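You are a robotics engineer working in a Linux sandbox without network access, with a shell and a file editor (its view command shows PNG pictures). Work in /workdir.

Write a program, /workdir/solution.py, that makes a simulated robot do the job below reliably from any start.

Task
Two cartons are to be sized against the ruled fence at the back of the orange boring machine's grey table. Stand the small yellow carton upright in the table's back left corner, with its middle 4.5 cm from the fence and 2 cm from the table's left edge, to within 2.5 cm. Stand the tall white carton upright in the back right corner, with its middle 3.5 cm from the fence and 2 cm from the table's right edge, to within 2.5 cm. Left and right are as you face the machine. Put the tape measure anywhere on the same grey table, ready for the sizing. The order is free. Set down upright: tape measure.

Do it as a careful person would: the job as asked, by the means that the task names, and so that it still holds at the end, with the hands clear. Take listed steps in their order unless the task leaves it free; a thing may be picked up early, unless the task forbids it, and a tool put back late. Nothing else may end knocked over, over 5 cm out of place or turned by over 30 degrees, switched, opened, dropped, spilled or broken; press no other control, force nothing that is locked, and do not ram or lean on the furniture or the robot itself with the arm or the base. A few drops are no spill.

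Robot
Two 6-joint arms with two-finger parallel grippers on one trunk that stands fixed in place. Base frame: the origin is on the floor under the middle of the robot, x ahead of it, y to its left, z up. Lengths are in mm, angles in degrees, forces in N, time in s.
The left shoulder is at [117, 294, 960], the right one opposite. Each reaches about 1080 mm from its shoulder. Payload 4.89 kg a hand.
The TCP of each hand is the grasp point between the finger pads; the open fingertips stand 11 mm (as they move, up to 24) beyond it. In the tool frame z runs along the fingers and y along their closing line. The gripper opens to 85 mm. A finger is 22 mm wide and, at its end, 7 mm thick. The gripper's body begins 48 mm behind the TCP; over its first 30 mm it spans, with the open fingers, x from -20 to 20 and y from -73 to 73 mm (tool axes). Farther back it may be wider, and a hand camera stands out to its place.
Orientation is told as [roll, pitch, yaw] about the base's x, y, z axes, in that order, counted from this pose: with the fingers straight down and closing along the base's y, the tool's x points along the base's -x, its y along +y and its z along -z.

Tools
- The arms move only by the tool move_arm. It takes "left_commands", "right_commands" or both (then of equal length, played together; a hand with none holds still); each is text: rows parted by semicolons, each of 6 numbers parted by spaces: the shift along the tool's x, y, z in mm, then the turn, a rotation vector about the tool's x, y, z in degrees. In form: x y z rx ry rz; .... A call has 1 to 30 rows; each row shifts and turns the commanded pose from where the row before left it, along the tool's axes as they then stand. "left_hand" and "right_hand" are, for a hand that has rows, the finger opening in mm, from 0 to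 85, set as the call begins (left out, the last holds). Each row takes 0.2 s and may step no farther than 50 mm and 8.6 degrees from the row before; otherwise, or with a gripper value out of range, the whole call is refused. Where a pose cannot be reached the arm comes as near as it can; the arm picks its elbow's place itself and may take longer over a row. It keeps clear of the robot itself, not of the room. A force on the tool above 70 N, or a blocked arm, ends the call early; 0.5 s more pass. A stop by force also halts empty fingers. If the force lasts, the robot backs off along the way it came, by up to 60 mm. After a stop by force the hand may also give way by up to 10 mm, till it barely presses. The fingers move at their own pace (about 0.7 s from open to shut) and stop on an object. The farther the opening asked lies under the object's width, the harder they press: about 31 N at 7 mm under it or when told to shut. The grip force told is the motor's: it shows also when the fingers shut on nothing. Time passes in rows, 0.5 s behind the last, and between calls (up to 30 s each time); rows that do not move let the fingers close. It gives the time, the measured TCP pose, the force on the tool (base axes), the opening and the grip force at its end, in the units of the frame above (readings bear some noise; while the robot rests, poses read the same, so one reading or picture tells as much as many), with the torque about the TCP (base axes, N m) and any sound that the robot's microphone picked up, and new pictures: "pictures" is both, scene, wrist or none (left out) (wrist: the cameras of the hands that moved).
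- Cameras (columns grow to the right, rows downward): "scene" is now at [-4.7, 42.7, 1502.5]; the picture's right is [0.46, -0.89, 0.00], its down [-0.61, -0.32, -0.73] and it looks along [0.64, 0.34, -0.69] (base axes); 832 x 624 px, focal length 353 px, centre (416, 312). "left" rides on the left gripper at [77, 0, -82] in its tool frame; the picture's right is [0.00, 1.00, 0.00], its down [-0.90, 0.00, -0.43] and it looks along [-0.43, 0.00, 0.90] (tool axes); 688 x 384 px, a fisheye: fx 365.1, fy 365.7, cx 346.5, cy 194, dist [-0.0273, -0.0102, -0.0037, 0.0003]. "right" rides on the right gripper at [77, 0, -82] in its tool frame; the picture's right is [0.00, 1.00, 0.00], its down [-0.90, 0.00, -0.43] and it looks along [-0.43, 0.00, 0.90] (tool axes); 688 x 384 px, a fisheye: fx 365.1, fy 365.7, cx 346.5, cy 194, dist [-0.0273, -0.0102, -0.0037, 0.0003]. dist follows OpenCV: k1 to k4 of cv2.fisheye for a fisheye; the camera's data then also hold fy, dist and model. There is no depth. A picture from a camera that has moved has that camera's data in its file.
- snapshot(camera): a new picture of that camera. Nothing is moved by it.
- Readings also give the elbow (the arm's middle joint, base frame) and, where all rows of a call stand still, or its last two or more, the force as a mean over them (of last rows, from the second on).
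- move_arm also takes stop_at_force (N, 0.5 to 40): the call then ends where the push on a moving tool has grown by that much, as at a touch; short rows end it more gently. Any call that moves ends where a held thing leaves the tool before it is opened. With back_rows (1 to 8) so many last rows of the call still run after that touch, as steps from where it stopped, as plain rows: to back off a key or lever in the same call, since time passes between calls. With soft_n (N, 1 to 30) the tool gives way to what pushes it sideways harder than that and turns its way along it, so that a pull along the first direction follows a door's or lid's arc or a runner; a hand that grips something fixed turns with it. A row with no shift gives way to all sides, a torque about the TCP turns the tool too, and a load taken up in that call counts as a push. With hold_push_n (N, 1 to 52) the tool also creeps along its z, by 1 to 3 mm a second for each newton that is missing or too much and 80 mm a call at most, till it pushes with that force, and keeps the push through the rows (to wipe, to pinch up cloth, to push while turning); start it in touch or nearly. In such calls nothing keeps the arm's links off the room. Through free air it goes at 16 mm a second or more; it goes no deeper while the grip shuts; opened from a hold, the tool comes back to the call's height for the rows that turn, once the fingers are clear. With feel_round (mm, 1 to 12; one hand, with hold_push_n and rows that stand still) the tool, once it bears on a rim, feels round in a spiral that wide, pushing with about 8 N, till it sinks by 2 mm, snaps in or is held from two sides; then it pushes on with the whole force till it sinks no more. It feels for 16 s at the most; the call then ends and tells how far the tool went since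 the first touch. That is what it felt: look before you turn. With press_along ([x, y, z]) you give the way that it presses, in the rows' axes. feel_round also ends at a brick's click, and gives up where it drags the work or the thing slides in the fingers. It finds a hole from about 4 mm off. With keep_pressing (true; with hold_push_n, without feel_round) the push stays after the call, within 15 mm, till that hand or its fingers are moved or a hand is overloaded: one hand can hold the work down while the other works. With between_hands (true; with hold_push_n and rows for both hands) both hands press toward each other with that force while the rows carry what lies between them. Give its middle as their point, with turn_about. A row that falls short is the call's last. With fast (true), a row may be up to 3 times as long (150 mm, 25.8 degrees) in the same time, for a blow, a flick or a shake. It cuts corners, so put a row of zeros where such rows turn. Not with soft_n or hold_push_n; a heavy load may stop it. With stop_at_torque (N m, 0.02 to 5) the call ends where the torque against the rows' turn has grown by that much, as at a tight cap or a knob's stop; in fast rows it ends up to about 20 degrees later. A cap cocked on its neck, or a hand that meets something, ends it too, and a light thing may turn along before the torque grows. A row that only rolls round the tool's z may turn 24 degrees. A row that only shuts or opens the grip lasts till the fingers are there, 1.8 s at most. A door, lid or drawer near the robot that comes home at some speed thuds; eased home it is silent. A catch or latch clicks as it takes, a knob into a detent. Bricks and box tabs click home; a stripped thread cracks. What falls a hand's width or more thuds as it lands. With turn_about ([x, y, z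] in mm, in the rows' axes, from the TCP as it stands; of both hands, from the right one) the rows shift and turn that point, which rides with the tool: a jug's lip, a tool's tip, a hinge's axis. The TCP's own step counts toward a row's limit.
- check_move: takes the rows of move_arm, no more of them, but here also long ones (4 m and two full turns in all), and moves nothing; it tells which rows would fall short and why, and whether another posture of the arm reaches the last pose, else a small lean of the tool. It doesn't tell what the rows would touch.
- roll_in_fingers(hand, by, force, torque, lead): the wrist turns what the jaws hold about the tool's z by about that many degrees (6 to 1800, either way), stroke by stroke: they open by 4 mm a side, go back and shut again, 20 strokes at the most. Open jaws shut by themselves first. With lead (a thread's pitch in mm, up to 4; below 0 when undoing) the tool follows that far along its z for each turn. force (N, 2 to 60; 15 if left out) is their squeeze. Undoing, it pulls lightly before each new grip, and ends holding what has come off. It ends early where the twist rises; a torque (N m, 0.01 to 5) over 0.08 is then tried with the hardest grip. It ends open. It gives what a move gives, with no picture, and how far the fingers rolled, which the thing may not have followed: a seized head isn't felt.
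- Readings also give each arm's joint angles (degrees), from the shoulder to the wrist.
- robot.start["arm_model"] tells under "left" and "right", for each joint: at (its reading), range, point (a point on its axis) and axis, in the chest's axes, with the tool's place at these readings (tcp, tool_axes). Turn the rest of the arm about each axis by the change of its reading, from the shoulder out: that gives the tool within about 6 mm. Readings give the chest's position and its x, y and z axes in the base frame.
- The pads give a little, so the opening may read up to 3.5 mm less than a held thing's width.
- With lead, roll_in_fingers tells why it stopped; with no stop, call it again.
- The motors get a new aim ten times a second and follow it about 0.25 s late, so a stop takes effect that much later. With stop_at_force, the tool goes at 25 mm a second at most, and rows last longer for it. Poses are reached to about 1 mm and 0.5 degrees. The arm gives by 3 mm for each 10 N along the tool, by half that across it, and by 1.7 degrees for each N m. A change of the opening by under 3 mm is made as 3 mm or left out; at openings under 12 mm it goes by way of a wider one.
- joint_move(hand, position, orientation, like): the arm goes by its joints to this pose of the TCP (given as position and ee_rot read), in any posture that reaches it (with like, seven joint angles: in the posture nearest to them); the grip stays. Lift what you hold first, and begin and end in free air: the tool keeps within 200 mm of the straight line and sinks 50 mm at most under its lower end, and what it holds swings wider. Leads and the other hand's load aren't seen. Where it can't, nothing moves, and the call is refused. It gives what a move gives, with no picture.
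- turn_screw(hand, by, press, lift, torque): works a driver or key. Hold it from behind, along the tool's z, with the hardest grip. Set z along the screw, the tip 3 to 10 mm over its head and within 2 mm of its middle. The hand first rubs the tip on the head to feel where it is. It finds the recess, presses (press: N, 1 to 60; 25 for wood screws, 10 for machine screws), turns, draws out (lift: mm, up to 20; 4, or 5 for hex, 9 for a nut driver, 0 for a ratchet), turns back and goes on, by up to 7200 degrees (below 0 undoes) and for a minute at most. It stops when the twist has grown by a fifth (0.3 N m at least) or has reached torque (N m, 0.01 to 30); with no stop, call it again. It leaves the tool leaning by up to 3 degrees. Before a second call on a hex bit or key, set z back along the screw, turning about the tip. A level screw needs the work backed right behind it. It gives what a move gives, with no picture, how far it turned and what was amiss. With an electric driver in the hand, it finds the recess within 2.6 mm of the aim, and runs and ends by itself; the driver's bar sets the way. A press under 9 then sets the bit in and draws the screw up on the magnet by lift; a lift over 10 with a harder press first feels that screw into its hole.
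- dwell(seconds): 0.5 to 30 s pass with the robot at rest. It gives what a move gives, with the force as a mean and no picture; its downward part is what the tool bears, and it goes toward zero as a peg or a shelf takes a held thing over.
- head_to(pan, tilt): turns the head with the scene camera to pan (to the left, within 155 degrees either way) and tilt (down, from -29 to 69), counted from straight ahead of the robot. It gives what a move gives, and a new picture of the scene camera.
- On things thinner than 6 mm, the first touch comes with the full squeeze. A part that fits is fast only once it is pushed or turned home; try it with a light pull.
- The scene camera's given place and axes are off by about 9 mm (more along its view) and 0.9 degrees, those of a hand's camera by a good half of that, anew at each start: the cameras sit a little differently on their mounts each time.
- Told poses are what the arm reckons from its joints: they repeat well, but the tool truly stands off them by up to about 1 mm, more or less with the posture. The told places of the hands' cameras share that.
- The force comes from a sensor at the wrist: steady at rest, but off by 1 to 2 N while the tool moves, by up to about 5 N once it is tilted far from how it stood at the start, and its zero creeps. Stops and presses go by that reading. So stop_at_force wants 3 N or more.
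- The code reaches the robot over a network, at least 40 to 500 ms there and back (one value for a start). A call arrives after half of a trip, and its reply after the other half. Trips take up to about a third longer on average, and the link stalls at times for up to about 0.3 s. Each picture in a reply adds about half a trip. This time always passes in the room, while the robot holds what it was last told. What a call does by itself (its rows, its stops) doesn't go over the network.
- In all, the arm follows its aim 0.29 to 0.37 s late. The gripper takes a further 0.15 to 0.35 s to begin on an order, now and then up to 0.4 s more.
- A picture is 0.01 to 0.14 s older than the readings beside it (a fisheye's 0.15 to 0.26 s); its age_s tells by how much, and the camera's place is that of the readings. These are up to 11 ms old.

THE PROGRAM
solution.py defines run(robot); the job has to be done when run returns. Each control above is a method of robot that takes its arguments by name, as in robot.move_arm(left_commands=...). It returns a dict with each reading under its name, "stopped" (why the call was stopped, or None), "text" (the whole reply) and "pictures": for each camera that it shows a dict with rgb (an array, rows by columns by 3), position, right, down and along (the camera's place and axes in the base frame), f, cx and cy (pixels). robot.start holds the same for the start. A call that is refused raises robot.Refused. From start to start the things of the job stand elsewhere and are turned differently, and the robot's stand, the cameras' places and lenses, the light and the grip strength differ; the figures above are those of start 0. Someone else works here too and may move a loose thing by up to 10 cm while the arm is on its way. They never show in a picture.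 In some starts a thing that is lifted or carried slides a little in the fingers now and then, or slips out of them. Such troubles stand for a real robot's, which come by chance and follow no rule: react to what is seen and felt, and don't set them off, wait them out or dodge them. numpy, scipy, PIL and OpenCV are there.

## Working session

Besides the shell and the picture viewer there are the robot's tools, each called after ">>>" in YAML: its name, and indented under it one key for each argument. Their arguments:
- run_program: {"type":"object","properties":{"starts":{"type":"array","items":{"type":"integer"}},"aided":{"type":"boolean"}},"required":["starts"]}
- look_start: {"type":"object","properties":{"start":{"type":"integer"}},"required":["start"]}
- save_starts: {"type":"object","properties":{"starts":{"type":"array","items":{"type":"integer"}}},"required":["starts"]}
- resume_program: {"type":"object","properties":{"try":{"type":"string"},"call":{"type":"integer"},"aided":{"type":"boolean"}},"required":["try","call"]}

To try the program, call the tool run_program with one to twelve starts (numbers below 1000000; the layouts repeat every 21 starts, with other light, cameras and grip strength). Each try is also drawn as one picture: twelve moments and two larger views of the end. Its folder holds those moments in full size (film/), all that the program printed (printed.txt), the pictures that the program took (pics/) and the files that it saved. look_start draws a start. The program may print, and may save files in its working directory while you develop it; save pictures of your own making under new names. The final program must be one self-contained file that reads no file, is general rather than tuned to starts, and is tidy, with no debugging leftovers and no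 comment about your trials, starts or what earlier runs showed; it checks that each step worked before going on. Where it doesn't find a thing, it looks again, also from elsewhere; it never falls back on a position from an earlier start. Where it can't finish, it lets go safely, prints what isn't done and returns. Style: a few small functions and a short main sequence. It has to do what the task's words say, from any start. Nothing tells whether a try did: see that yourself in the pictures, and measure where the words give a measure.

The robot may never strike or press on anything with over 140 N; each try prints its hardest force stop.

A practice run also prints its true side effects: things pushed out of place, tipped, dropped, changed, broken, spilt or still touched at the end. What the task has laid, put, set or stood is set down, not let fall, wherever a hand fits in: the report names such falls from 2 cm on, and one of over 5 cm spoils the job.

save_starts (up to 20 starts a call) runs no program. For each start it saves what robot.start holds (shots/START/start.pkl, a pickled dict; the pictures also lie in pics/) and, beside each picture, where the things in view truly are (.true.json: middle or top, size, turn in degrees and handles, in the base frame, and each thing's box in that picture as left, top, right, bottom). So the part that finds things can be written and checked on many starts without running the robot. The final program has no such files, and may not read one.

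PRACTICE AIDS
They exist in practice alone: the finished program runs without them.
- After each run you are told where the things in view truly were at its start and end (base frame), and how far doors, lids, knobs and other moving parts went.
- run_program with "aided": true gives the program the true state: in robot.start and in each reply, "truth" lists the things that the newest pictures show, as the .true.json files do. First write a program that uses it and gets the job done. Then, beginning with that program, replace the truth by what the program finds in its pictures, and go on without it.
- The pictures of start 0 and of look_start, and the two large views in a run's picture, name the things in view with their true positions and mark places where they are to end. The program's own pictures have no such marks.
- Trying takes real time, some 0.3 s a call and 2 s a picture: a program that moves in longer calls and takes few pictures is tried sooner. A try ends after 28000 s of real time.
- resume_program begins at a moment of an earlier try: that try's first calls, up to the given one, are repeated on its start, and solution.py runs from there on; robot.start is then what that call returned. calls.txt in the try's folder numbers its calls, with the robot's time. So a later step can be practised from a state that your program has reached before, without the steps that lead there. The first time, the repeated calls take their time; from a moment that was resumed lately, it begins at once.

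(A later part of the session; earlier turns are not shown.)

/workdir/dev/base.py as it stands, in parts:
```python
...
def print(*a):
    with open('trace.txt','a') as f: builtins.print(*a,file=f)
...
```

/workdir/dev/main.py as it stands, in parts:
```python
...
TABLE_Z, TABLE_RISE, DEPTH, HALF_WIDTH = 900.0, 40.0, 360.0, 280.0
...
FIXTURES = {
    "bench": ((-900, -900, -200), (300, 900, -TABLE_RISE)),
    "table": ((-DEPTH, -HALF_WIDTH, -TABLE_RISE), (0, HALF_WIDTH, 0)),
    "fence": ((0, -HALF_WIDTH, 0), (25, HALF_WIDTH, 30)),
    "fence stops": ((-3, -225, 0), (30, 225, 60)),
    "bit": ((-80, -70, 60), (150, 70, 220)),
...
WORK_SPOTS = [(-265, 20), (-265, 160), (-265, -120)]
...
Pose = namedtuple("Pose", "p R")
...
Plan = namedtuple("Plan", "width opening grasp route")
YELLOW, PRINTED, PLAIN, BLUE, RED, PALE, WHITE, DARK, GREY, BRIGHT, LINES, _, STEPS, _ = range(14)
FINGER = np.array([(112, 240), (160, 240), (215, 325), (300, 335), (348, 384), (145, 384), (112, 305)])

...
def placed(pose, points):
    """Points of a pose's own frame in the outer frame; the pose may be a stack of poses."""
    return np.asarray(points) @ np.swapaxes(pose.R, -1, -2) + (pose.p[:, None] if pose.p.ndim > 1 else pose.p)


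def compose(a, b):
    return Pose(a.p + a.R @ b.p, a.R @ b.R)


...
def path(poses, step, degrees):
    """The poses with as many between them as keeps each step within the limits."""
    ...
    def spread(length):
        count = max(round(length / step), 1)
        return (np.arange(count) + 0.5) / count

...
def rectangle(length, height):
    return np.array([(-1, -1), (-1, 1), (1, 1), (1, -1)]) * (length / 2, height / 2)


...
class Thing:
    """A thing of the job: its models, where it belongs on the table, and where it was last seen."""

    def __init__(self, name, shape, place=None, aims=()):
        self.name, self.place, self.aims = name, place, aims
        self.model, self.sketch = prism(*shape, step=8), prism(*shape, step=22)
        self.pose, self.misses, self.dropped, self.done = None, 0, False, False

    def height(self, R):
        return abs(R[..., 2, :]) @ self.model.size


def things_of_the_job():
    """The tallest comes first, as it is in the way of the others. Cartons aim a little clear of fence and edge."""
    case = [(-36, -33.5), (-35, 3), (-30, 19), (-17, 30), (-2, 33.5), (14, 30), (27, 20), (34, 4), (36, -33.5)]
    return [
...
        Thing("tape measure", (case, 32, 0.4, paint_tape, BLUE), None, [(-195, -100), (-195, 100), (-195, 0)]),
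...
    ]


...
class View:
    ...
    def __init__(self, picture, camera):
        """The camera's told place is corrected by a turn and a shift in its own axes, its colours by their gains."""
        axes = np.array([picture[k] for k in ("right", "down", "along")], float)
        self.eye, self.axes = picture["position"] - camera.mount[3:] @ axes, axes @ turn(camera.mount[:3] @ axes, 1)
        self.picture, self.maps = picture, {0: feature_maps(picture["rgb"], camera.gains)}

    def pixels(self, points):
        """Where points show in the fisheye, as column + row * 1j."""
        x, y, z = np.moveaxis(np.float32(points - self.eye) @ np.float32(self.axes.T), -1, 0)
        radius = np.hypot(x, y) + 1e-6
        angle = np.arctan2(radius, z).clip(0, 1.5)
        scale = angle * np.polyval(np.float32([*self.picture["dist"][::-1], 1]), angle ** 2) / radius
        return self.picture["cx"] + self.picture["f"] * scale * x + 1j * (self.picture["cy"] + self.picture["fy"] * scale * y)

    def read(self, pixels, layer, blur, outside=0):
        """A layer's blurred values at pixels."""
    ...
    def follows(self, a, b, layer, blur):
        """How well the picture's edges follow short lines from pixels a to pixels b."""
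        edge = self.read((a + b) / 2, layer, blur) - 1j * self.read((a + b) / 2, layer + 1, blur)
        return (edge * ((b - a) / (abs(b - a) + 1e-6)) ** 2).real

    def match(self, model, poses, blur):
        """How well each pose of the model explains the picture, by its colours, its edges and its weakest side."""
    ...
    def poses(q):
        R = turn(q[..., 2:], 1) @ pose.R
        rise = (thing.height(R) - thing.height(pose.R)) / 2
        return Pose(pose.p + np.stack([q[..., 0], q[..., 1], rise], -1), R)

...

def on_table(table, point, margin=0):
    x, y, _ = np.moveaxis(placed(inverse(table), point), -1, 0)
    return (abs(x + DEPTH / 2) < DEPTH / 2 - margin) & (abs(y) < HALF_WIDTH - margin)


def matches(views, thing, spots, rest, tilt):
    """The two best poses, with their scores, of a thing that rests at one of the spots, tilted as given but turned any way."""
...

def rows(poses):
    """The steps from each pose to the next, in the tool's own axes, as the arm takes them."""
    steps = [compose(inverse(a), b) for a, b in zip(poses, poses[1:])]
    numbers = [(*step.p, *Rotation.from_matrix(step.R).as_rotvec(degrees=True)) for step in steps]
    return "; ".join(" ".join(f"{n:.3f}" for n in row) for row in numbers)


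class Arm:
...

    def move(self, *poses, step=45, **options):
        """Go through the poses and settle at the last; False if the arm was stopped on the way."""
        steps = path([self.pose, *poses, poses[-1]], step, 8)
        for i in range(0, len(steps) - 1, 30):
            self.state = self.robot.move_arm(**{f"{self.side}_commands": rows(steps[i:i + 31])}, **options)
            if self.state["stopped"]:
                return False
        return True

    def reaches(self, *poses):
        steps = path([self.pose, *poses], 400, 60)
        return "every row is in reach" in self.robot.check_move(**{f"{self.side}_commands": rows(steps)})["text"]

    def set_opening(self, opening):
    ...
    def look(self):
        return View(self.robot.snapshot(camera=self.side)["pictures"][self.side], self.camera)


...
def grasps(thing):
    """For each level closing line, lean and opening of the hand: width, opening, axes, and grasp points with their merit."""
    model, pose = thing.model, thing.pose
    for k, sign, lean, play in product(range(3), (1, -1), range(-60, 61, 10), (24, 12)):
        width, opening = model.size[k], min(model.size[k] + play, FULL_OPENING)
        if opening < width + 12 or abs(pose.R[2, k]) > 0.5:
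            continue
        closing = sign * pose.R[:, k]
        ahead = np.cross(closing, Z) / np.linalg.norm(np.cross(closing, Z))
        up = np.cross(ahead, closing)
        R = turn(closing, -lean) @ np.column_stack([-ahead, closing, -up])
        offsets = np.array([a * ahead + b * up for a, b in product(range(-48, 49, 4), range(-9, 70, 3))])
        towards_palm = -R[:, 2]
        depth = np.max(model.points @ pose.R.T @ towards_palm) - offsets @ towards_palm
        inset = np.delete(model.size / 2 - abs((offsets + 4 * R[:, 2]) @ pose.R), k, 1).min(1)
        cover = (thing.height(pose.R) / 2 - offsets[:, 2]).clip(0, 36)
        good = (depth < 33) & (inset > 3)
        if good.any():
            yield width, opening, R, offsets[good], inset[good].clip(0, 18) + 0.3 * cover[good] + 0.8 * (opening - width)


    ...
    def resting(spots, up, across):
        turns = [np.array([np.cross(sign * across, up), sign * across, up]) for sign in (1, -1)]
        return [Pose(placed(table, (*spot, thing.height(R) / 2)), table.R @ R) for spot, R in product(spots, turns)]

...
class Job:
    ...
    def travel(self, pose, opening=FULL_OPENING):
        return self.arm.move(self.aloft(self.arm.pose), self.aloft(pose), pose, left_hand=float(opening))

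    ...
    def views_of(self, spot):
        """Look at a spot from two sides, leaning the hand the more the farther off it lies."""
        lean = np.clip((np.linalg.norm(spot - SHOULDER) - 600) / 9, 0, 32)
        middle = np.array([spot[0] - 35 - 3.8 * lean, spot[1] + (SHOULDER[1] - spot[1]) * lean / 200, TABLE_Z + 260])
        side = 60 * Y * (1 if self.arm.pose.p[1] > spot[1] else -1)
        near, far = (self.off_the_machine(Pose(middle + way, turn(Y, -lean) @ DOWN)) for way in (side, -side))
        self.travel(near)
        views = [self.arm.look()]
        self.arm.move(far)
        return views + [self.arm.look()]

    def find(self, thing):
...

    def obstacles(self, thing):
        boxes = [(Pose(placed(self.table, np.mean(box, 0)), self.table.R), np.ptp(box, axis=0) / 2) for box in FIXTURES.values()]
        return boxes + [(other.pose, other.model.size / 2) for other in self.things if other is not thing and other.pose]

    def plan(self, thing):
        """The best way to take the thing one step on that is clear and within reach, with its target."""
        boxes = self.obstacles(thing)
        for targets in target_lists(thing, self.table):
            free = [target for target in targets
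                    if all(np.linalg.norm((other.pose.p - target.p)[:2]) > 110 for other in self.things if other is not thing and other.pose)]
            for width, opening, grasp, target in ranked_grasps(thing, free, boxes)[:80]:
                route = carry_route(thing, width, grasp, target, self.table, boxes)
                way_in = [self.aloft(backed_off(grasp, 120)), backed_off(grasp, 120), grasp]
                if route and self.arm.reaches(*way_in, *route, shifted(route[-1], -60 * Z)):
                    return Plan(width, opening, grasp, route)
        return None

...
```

```bash
cd /workdir; for d in runs/016_start*; do echo $d $(grep -m1 'white find' $d/trace.txt | grep -o 'TRUE.*\]') $(grep -m1 'tape find' $d/trace.txt | grep -o 'TRUE.*\]') $(grep -m1 'yellow find' $d/trace.txt | grep -o 'TRUE.*\]'); done; cat runs/016_start33/printed.txt
```

```text
runs/016_start21 TRUE [617. 107. 927.] TRUE [633. 226. 893.] TRUE [623. 483. 896.]
runs/016_start24 TRUE [615. 113. 927.] TRUE [621. 268. 893.] TRUE [763. 707. 896.]
runs/016_start25 TRUE [639. 257. 927.] TRUE [626. 391. 893.] TRUE [837. 614. 896.]
runs/016_start27 TRUE [640. 157. 927.] TRUE [612. 238. 893.] TRUE [653. 642. 896.]
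runs/016_start28 TRUE [613. 86. 927.] TRUE [614. 324. 893.] TRUE [694. 605. 896.]
runs/016_start29 TRUE [671. 190. 927.] TRUE [680. 305. 893.] TRUE [672. 436. 896.]
runs/016_start31 TRUE [624. 87. 927.] TRUE [624. 421. 893.] TRUE [732. 596. 896.]
runs/016_start32 TRUE [634. 136. 927.] TRUE [617. 315. 893.] TRUE [705. 647. 896.]
runs/016_start33 TRUE [639. 260. 927.] TRUE [645. 565. 893.] TRUE [684. 665. 896.]
runs/016_start38 TRUE [640. 230. 927.] TRUE [726. 561. 893.] TRUE [807. 711. 896.]
The white carton stands in its place.
The tape measure stands in its place.
The yellow carton stands in its place.
```

View /workdir/runs/016_start33/film.png

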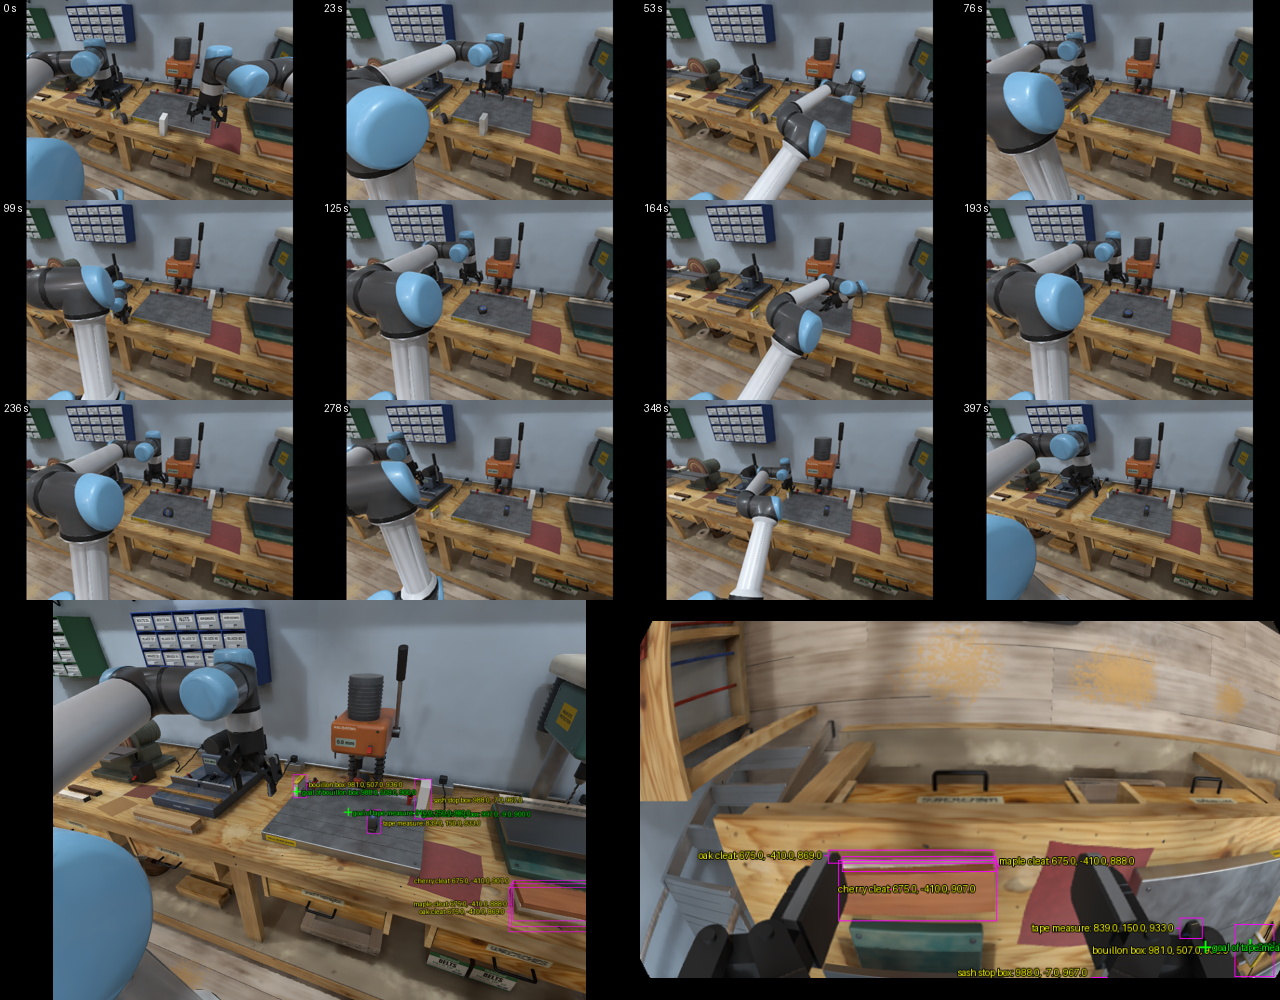

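```bash
cd /workdir; cp dev/main.py dev/main_v4.py; python3 - <<'E'
s=open('dev/main.py').read()
def rep(a,b):
    global s
    assert s.count(a)==1,(s.count(a),a)
    s=s.replace(a,b)
rep('''    def move(self, *poses, step=45, **options):
        """Go through the poses and settle at the last; False if the arm was stopped on the way."""
        steps = path([self.pose, *poses, poses[-1]], step, 8)
        for i in range(0, len(steps) - 1, 30):
            self.state = self.robot.move_arm(**{f"{self.side}_commands": rows(steps[i:i + 31])}, **options)
            if self.state["stopped"]:
                return False
        return True

    def reaches(self, *poses):
        steps = path([self.pose, *poses], 400, 60)
        return "every row is in reach" in self.robot.check_move(**{f"{self.side}_commands": rows(steps)})["text"]
''','''    def send(self, control, steps, **options):
        """The robot's reply to the rows through these poses; None if it refuses them."""
        try:
            return control(**{f"{self.side}_commands": rows(steps)}, **options)
        except self.robot.Refused:
            return None

    def move(self, *poses, step=45, **options):
        """Go through the poses and settle at the last; False if the arm was stopped on the way."""
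        steps = path([self.pose, *poses, poses[-1]], step, 8)
        for i in range(0, len(steps) - 1, 30):
            reply = self.send(self.robot.move_arm, steps[i:i + 31], **options)
            self.state = reply or self.state
            if not reply or reply["stopped"]:
                return False
        return True

    def reaches(self, *poses):
        reply = self.send(self.robot.check_move, path([self.pose, *poses], 400, 60))
        return bool(reply) and "every row is in reach" in reply["text"]
''')
rep('''        self.travel(near)
        views = [self.arm.look()]
        self.arm.move(far)
        return views + [self.arm.look()]
''','''        arrived, views = self.travel(near), [self.arm.look()]
        if arrived and self.arm.move(far):
            views.append(self.arm.look())
        return views
''')
open('dev/main.py','w').write(s)
E
python3 -m pyflakes dev/main.py 2>&1 | head; awk 'length>120{print FILENAME": "FNR": "length}' dev/main.py | wc -l; awk 'length>120{print FNR": "$0}' dev/main.py; wc -l dev/main.py
```

```text
python3.13: No module named pyflakes
29
19: TABLE_LINES = [((x, -HALF_WIDTH, z), (x, HALF_WIDTH, z)) for x, z in ((-359, 0), (-290, 0), (-230, 0), (-170, 0), (24, 30))]
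21: TABLE_TOP = [(x, y, 0) for x, y in product(np.linspace(10 - DEPTH, -10, 6), np.linspace(10 - HALF_WIDTH, HALF_WIDTH - 10, 9))]
110:     faces = [(size * [a - 0.5, s / 2, b - 0.5], s * Y) for s, a, b in product((-1, 1), spread(size[0]), spread(size[2]))]
165:         Thing("white carton", (rectangle(70, 135), 35, 0.3, paint_white, BRIGHT), (-35, 20 - HALF_WIDTH), [(-46, 24 - HALF_WIDTH)]),
167:         Thing("yellow carton", (rectangle(88, 72), 24, 1.3, paint_yellow, YELLOW), (-45, HALF_WIDTH - 20), [(-56, HALF_WIDTH - 22)]),
222:         return self.picture["cx"] + self.picture["f"] * scale * x + 1j * (self.picture["cy"] + self.picture["fy"] * scale * y)
257:     """The best match near a pose, on the same level, and its score; steps are for shifts along x, y and turns about x, y, z."""
281:         total += view.follows(view.pixels(placed(table, starts)), view.pixels(placed(table, ends)), LINES, blur).mean(1) / len(views)
287:     q = np.array([(*row, 0, 0, 0, 0, 0, 0) for row in product(range(850, 1200, 10), range(0, 550, 10), (-8, -4, 0, 4, 8))])
295:     return np.median(rgb[np.int32(pixels.imag).clip(0, len(rgb) - 1), np.int32(pixels.real).clip(0, rgb.shape[1] - 1)], 0)
304:     """The two best poses, with their scores, of a thing that rests at one of the spots, tilted as given but turned any way."""
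306:     cue = np.max([view.read(view.pixels(middles + thing.height(rest) / 4 * Z), thing.model.cue, 16) for view in views], 0)
309:     scores = np.array([sum(view.match(thing.sketch, Pose(middles, np.tile(R, (len(middles), 1, 1))), 4) for view in views)
325:     """The likeliest pose of a thing on the bench or the table, and its score. Lying and leaning must fit better to count."""
332:     found = [(pose, score * (1 if abs(face[2, 2]) > 0.5 else 0.87)) for face in faces for pose, score in matches(views, thing, spots, face, 0)]
398:     spheres = [(77, 0, -85, 26), (45, 0, -95, 22), (0, 0, -90, 42), (0, 0, -140, 45), (0, 0, -190, 45), (0, 0, -242, 62)]
401:         spheres += [(x * (11 - r), side * (half + r), tip - back, r) for x in (-1, 1) for back, r in ((3.5, 3.5), (10, 5.5))]
402:         spheres += [(0, side * (half + 6), tip - 24, 11), (0, side * (half + 14), tip - 48, 15), (0, side * (44 + half / 4), -62, 20)]
409:     gaps = [np.linalg.norm((abs((middles - box.p) @ box.R) - half).clip(0), axis=-1) - spheres[:, 3] for box, half in boxes]
414:     """For each level closing line, lean and opening of the hand: width, opening, axes, and grasp points with their merit."""
431:             yield width, opening, R, offsets[good], inset[good].clip(0, 18) + 0.3 * cover[good] + 0.8 * (opening - width)
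435:     """Grasps that are clear both where the thing is and at a target, the best first; after misses, roomier and other ones."""
454:     """The tool's poses on a clear way to above the target, so high that a thing that slides in the fingers cannot drag."""
462:         route = [Pose(np.append(tool.p[:2], level), tool.R) for tool in (compose(station, hold) for station in stations)]
475:     """Where to take the thing next: its place if it stands, else a turn towards upright; failing that, a handier spot."""
485:     return resting(WORK_SPOTS, raised, up) + resting(WORK_SPOTS, raised, np.cross(up, raised)), resting(WORK_SPOTS, up, raised)
572:         boxes = [(Pose(placed(self.table, np.mean(box, 0)), self.table.R), np.ptp(box, axis=0) / 2) for box in FIXTURES.values()]
573:         return boxes + [(other.pose, other.model.size / 2) for other in self.things if other is not thing and other.pose]
580:                     if all(np.linalg.norm((other.pose.p - target.p)[:2]) > 110 for other in self.things if other is not thing and other.pose)]
650 dev/main.py
```

```bash
cd /workdir; cp dev/main.py dev/main_v5.py; python3 - <<'E'
s=open('dev/main.py').read()
def rep(a,b):
    global s
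    assert s.count(a)==1,(s.count(a),a)
    s=s.replace(a,b)
rep('''TABLE_LINES = [((x, -HALF_WIDTH, z), (x, HALF_WIDTH, z)) for x, z in ((-359, 0), (-290, 0), (-230, 0), (-170, 0), (24, 30))]
TABLE_LINES += [((-DEPTH, y, 0), (0, y, 0)) for y in (-HALF_WIDTH, HALF_WIDTH)]
TABLE_TOP = [(x, y, 0) for x, y in product(np.linspace(10 - DEPTH, -10, 6), np.linspace(10 - HALF_WIDTH, HALF_WIDTH - 10, 9))]
''','''LEFT, RIGHT = HALF_WIDTH, -HALF_WIDTH
TABLE_LINES = [((x, RIGHT, z), (x, LEFT, z)) for x, z in ((-359, 0), (-290, 0), (-230, 0), (-170, 0), (24, 30))]
TABLE_LINES += [((-DEPTH, y, 0), (0, y, 0)) for y in (RIGHT, LEFT)]
TABLE_TOP = list(product(np.linspace(10 - DEPTH, -10, 6), np.linspace(RIGHT + 10, LEFT - 10, 9), [0]))
''')
rep('"table": ((-DEPTH, -HALF_WIDTH, -TABLE_RISE), (0, HALF_WIDTH, 0)),','"table": ((-DEPTH, RIGHT, -TABLE_RISE), (0, LEFT, 0)),')
rep('"fence": ((0, -HALF_WIDTH, 0), (25, HALF_WIDTH, 30)),','"fence": ((0, RIGHT, 0), (25, LEFT, 30)),')
rep('''YELLOW, PRINTED, PLAIN, BLUE, RED, PALE, WHITE, DARK, GREY, BRIGHT, LINES, _, STEPS, _ = range(14)
FINGER = np.array(''','''
# The layers of a view (each kind of edge takes two), and the pixels that a finger hides, from the picture's middle.
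YELLOW, PRINTED, PLAIN, BLUE, RED, PALE, WHITE, DARK, GREY, BRIGHT, LINES, _, STEPS, _ = range(14)
FINGER = np.array(''')
rep('''    faces = [(size * [a - 0.5, s / 2, b - 0.5], s * Y) for s, a, b in product((-1, 1), spread(size[0]), spread(size[2]))]
''','''    grid = product((-1, 1), spread(size[0]), spread(size[2]))
    faces = [(size * [a - 0.5, s / 2, b - 0.5], s * Y) for s, a, b in grid]
''')
rep('''    return [
        Thing("white carton", (rectangle(70, 135), 35, 0.3, paint_white, BRIGHT), (-35, 20 - HALF_WIDTH), [(-46, 24 - HALF_WIDTH)]),
        Thing("tape measure", (case, 32, 0.4, paint_tape, BLUE), None, [(-195, -100), (-195, 100), (-195, 0)]),
        Thing("yellow carton", (rectangle(88, 72), 24, 1.3, paint_yellow, YELLOW), (-45, HALF_WIDTH - 20), [(-56, HALF_WIDTH - 22)]),
    ]
''','''    white = rectangle(70, 135), 35, 0.3, paint_white, BRIGHT
    yellow = rectangle(88, 72), 24, 1.3, paint_yellow, YELLOW
    tape = case, 32, 0.4, paint_tape, BLUE
    return [Thing("white carton", white, place=(-35, RIGHT + 20), aims=[(-46, RIGHT + 24)]),
            Thing("tape measure", tape, place=None, aims=[(-195, -100), (-195, 100), (-195, 0)]),
            Thing("yellow carton", yellow, place=(-45, LEFT - 20), aims=[(-56, LEFT - 22)])]
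''')
rep('def __init__(self, name, shape, place=None, aims=()):','def __init__(self, name, shape, place, aims):')
rep('''        scale = angle * np.polyval(np.float32([*self.picture["dist"][::-1], 1]), angle ** 2) / radius
        return self.picture["cx"] + self.picture["f"] * scale * x + 1j * (self.picture["cy"] + self.picture["fy"] * scale * y)
''','''        lens = self.picture
        scale = angle * np.polyval(np.float32([*lens["dist"][::-1], 1]), angle ** 2) / radius
        return lens["cx"] + lens["f"] * scale * x + 1j * (lens["cy"] + lens["fy"] * scale * y)
''')
rep('''"""The best match near a pose, on the same level, and its score; steps are for shifts along x, y and turns about x, y, z."""''',
    '''"""The best match near a pose, on the same level, and its score; steps are along x, y and about x, y, z."""''')
rep('''        total += view.follows(view.pixels(placed(table, starts)), view.pixels(placed(table, ends)), LINES, blur).mean(1) / len(views)
''','''        a, b = view.pixels(placed(table, starts)), view.pixels(placed(table, ends))
        total += view.follows(a, b, LINES, blur).mean(1) / len(views)
''')
rep('''    q = np.array([(*row, 0, 0, 0, 0, 0, 0) for row in product(range(850, 1200, 10), range(0, 550, 10), (-8, -4, 0, 4, 8))])
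''','''    q = np.pad(list(product(range(850, 1200, 10), range(0, 550, 10), (-8, -4, 0, 4, 8))), ((0, 0), (0, 6)))
''')
rep('''    return np.median(rgb[np.int32(pixels.imag).clip(0, len(rgb) - 1), np.int32(pixels.real).clip(0, rgb.shape[1] - 1)], 0)
''','''    rows, columns = np.int32(pixels.imag).clip(0, rgb.shape[0] - 1), np.int32(pixels.real).clip(0, rgb.shape[1] - 1)
    return np.median(rgb[rows, columns], 0)
''')
rep('''def on_table(table, point, margin=0):''','''def on_table(table, point):''')
rep('''(abs(x + DEPTH / 2) < DEPTH / 2 - margin) & (abs(y) < HALF_WIDTH - margin)''','''(abs(x + DEPTH / 2) < DEPTH / 2) & (abs(y) < HALF_WIDTH)''')
rep('''"""The two best poses, with their scores, of a thing that rests at one of the spots, tilted as given but turned any way."""''',
    '''"""The two best poses, with their scores, of a thing at one of the spots, tilted as given but turned any way."""''')
rep('''    cue = np.max([view.read(view.pixels(middles + thing.height(rest) / 4 * Z), thing.model.cue, 16) for view in views], 0)
''','''    uppers = middles + thing.height(rest) / 4 * Z
    cue = np.max([view.read(view.pixels(uppers), thing.model.cue, 16) for view in views], 0)
''')
rep('''    scores = np.array([sum(view.match(thing.sketch, Pose(middles, np.tile(R, (len(middles), 1, 1))), 4) for view in views)
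                       for R in turns])
''','''    stacks = [Pose(middles, np.tile(R, (len(middles), 1, 1))) for R in turns]
    scores = np.array([sum(view.match(thing.sketch, poses, 4) for view in views) for poses in stacks])
''')
rep('''"""The likeliest pose of a thing on the bench or the table, and its score. Lying and leaning must fit better to count."""''',
    '''"""The likeliest pose of a thing on bench or table, and its score. Lying and leaning must fit better to count."""''')
rep('''    found = [(pose, score * (1 if abs(face[2, 2]) > 0.5 else 0.87)) for face in faces for pose, score in matches(views, thing, spots, face, 0)]
''','''    found = [(pose, score * (1 if abs(face[2, 2]) > 0.5 else 0.87))
             for face in faces for pose, score in matches(views, thing, spots, face, 0)]
''')
rep('''    spheres = [(77, 0, -85, 26), (45, 0, -95, 22), (0, 0, -90, 42), (0, 0, -140, 45), (0, 0, -190, 45), (0, 0, -242, 62)]
''','''    spheres = [(77, 0, -85, 26), (45, 0, -95, 22)]
    spheres += [(0, 0, -90, 42), (0, 0, -140, 45), (0, 0, -190, 45), (0, 0, -242, 62)]
''')
rep('''        spheres += [(x * (11 - r), side * (half + r), tip - back, r) for x in (-1, 1) for back, r in ((3.5, 3.5), (10, 5.5))]
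        spheres += [(0, side * (half + 6), tip - 24, 11), (0, side * (half + 14), tip - 48, 15), (0, side * (44 + half / 4), -62, 20)]
''','''        for edge, (back, radius) in product((-1, 1), ((3.5, 3.5), (10, 5.5))):
            spheres.append((edge * (11 - radius), side * (half + radius), tip - back, radius))
        spheres += [(0, side * (half + 6), tip - 24, 11), (0, side * (half + 14), tip - 48, 15)]
        spheres.append((0, side * (44 + half / 4), -62, 20))
''')
rep('''    gaps = [np.linalg.norm((abs((middles - box.p) @ box.R) - half).clip(0), axis=-1) - spheres[:, 3] for box, half in boxes]
    return np.min(gaps, (0, 2))
''','''    distances = [np.linalg.norm((abs((middles - box.p) @ box.R) - half).clip(0), axis=-1) for box, half in boxes]
    return np.min(distances - spheres[:, 3], (0, 2))
''')
rep('''"""For each level closing line, lean and opening of the hand: width, opening, axes, and grasp points with their merit."""''',
    '''"""For each level closing line, lean and opening: width, opening, tool axes, and grasp points with their merit."""''')
rep('''        good = (depth < 33) & (inset > 3)
        if good.any():
            yield width, opening, R, offsets[good], inset[good].clip(0, 18) + 0.3 * cover[good] + 0.8 * (opening - width)
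''','''        merit, good = inset.clip(0, 18) + 0.3 * cover + 0.8 * (opening - width), (depth < 33) & (inset > 3)
        if good.any():
            yield width, opening, R, offsets[good], merit[good]
''')
rep('''"""Grasps that are clear both where the thing is and at a target, the best first; after misses, roomier and other ones."""''',
    '''"""Grasps that are clear both at the thing and at a target, the best first; after misses, roomier and other ones."""''')
rep('''"""The tool's poses on a clear way to above the target, so high that a thing that slides in the fingers cannot drag."""''',
    '''"""The tool's poses on a clear way to above the target, too high for a thing that slides in the grip to drag."""''')
rep('''        route = [Pose(np.append(tool.p[:2], level), tool.R) for tool in (compose(station, hold) for station in stations)]
''','''        tools = [compose(station, hold) for station in stations]
        route = [Pose(np.append(tool.p[:2], level), tool.R) for tool in tools]
''')
rep('''"""Where to take the thing next: its place if it stands, else a turn towards upright; failing that, a handier spot."""''',
    '''"""Where to take the thing: its place if it stands, else a turn towards upright; failing that, a handier spot."""''')
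rep('''    return resting(WORK_SPOTS, raised, up) + resting(WORK_SPOTS, raised, np.cross(up, raised)), resting(WORK_SPOTS, up, raised)
''','''    turned = resting(WORK_SPOTS, raised, up) + resting(WORK_SPOTS, raised, np.cross(up, raised))
    return turned, resting(WORK_SPOTS, up, raised)
''')
rep('''    def obstacles(self, thing):
        boxes = [(Pose(placed(self.table, np.mean(box, 0)), self.table.R), np.ptp(box, axis=0) / 2) for box in FIXTURES.values()]
        return boxes + [(other.pose, other.model.size / 2) for other in self.things if other is not thing and other.pose]
''','''    def others(self, thing):
        return [other for other in self.things if other is not thing and other.pose]

    def obstacles(self, thing):
        """What the hand and the thing must keep clear of, as boxes: a pose and half the size."""
        boxes = [(Pose(placed(self.table, np.mean(box, 0)), self.table.R), np.ptp(box, axis=0) / 2)
                 for box in FIXTURES.values()]
        return boxes + [(other.pose, other.model.size / 2) for other in self.others(thing)]
''')
rep('''for other in self.things if other is not thing and other.pose)]''','''for other in self.others(thing))]''')
rep('''"""The best way to take the thing one step on that is clear and within reach, with its target."""''','''"""The best way to take the thing one step on that is clear and within reach; None if there is none."""''')
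rep('''def rows(poses):''','''def commands(poses):''')
rep('''_commands": rows(steps)}''','''_commands": commands(steps)}''')
open('dev/main.py','w').write(s)
E
awk 'length>120{print FNR": "$0}' dev/main.py; python3 dev/pl.py | cut -c1-150 | head -5
python3 - <<'E'
import ast,re
s=open('/workdir/dev/main.py').read(); t=ast.parse(s)
names=[n.name for n in ast.walk(t) if isinstance(n,(ast.FunctionDef,ast.ClassDef))]+[x.id for n in t.body if isinstance(n,ast.Assign) for tt in n.targets for x in ast.walk(tt) if isinstance(x,ast.Name)]
print([n for n in set(names) if len(re.findall(r'\b%s\b'%n,s))<2])
E
cp dev/main.py solution.py
```

```text
white carton (640, 230, 927.5) list 0 24 2.6s 35/59 [ 0.  0. 51.] lean40 yaw-0 #8 | 70/85 [ 0.  0. 39.] lean10 yaw90 #21 | 35/59 [-4.  0. 51.] lean50 
tape measure (640, 230, 893.5) list 0 74 2.9s 32/56 [-6. -5.  0.] lean10 yaw40 #0 | 32/56 [-6. -5.  0.] lean10 yaw40 #1 | 32/56 [-6. -5.  0.] lean10 y
tape measure (740, 568, 893.5) list 0 110 4.4s 32/56 [ 0.  0. 24.] lean10 yaw-5 #0 | 32/56 [ 0.  0. 24.] lean10 yaw-5 #1 | 32/44 [ 0.  0. 18.] lean10 
tape measure (740, 568, 893.5) list 0 110 4.7s 72/85 [0. 0. 3.] lean-20 yaw85 #0 | 72/85 [0. 0. 3.] lean20 yaw85 #1 | 72/85 [0. 0. 3.] lean20 yaw-95 #
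tape measure (740, 568, 893.5) list 0 110 4.6s 72/85 [0. 0. 3.] lean-20 yaw85 #0 | 72/85 [0. 0. 3.] lean20 yaw85 #1 | 72/85 [0. 0. 3.] lean-20 yaw-95 
['run']
```

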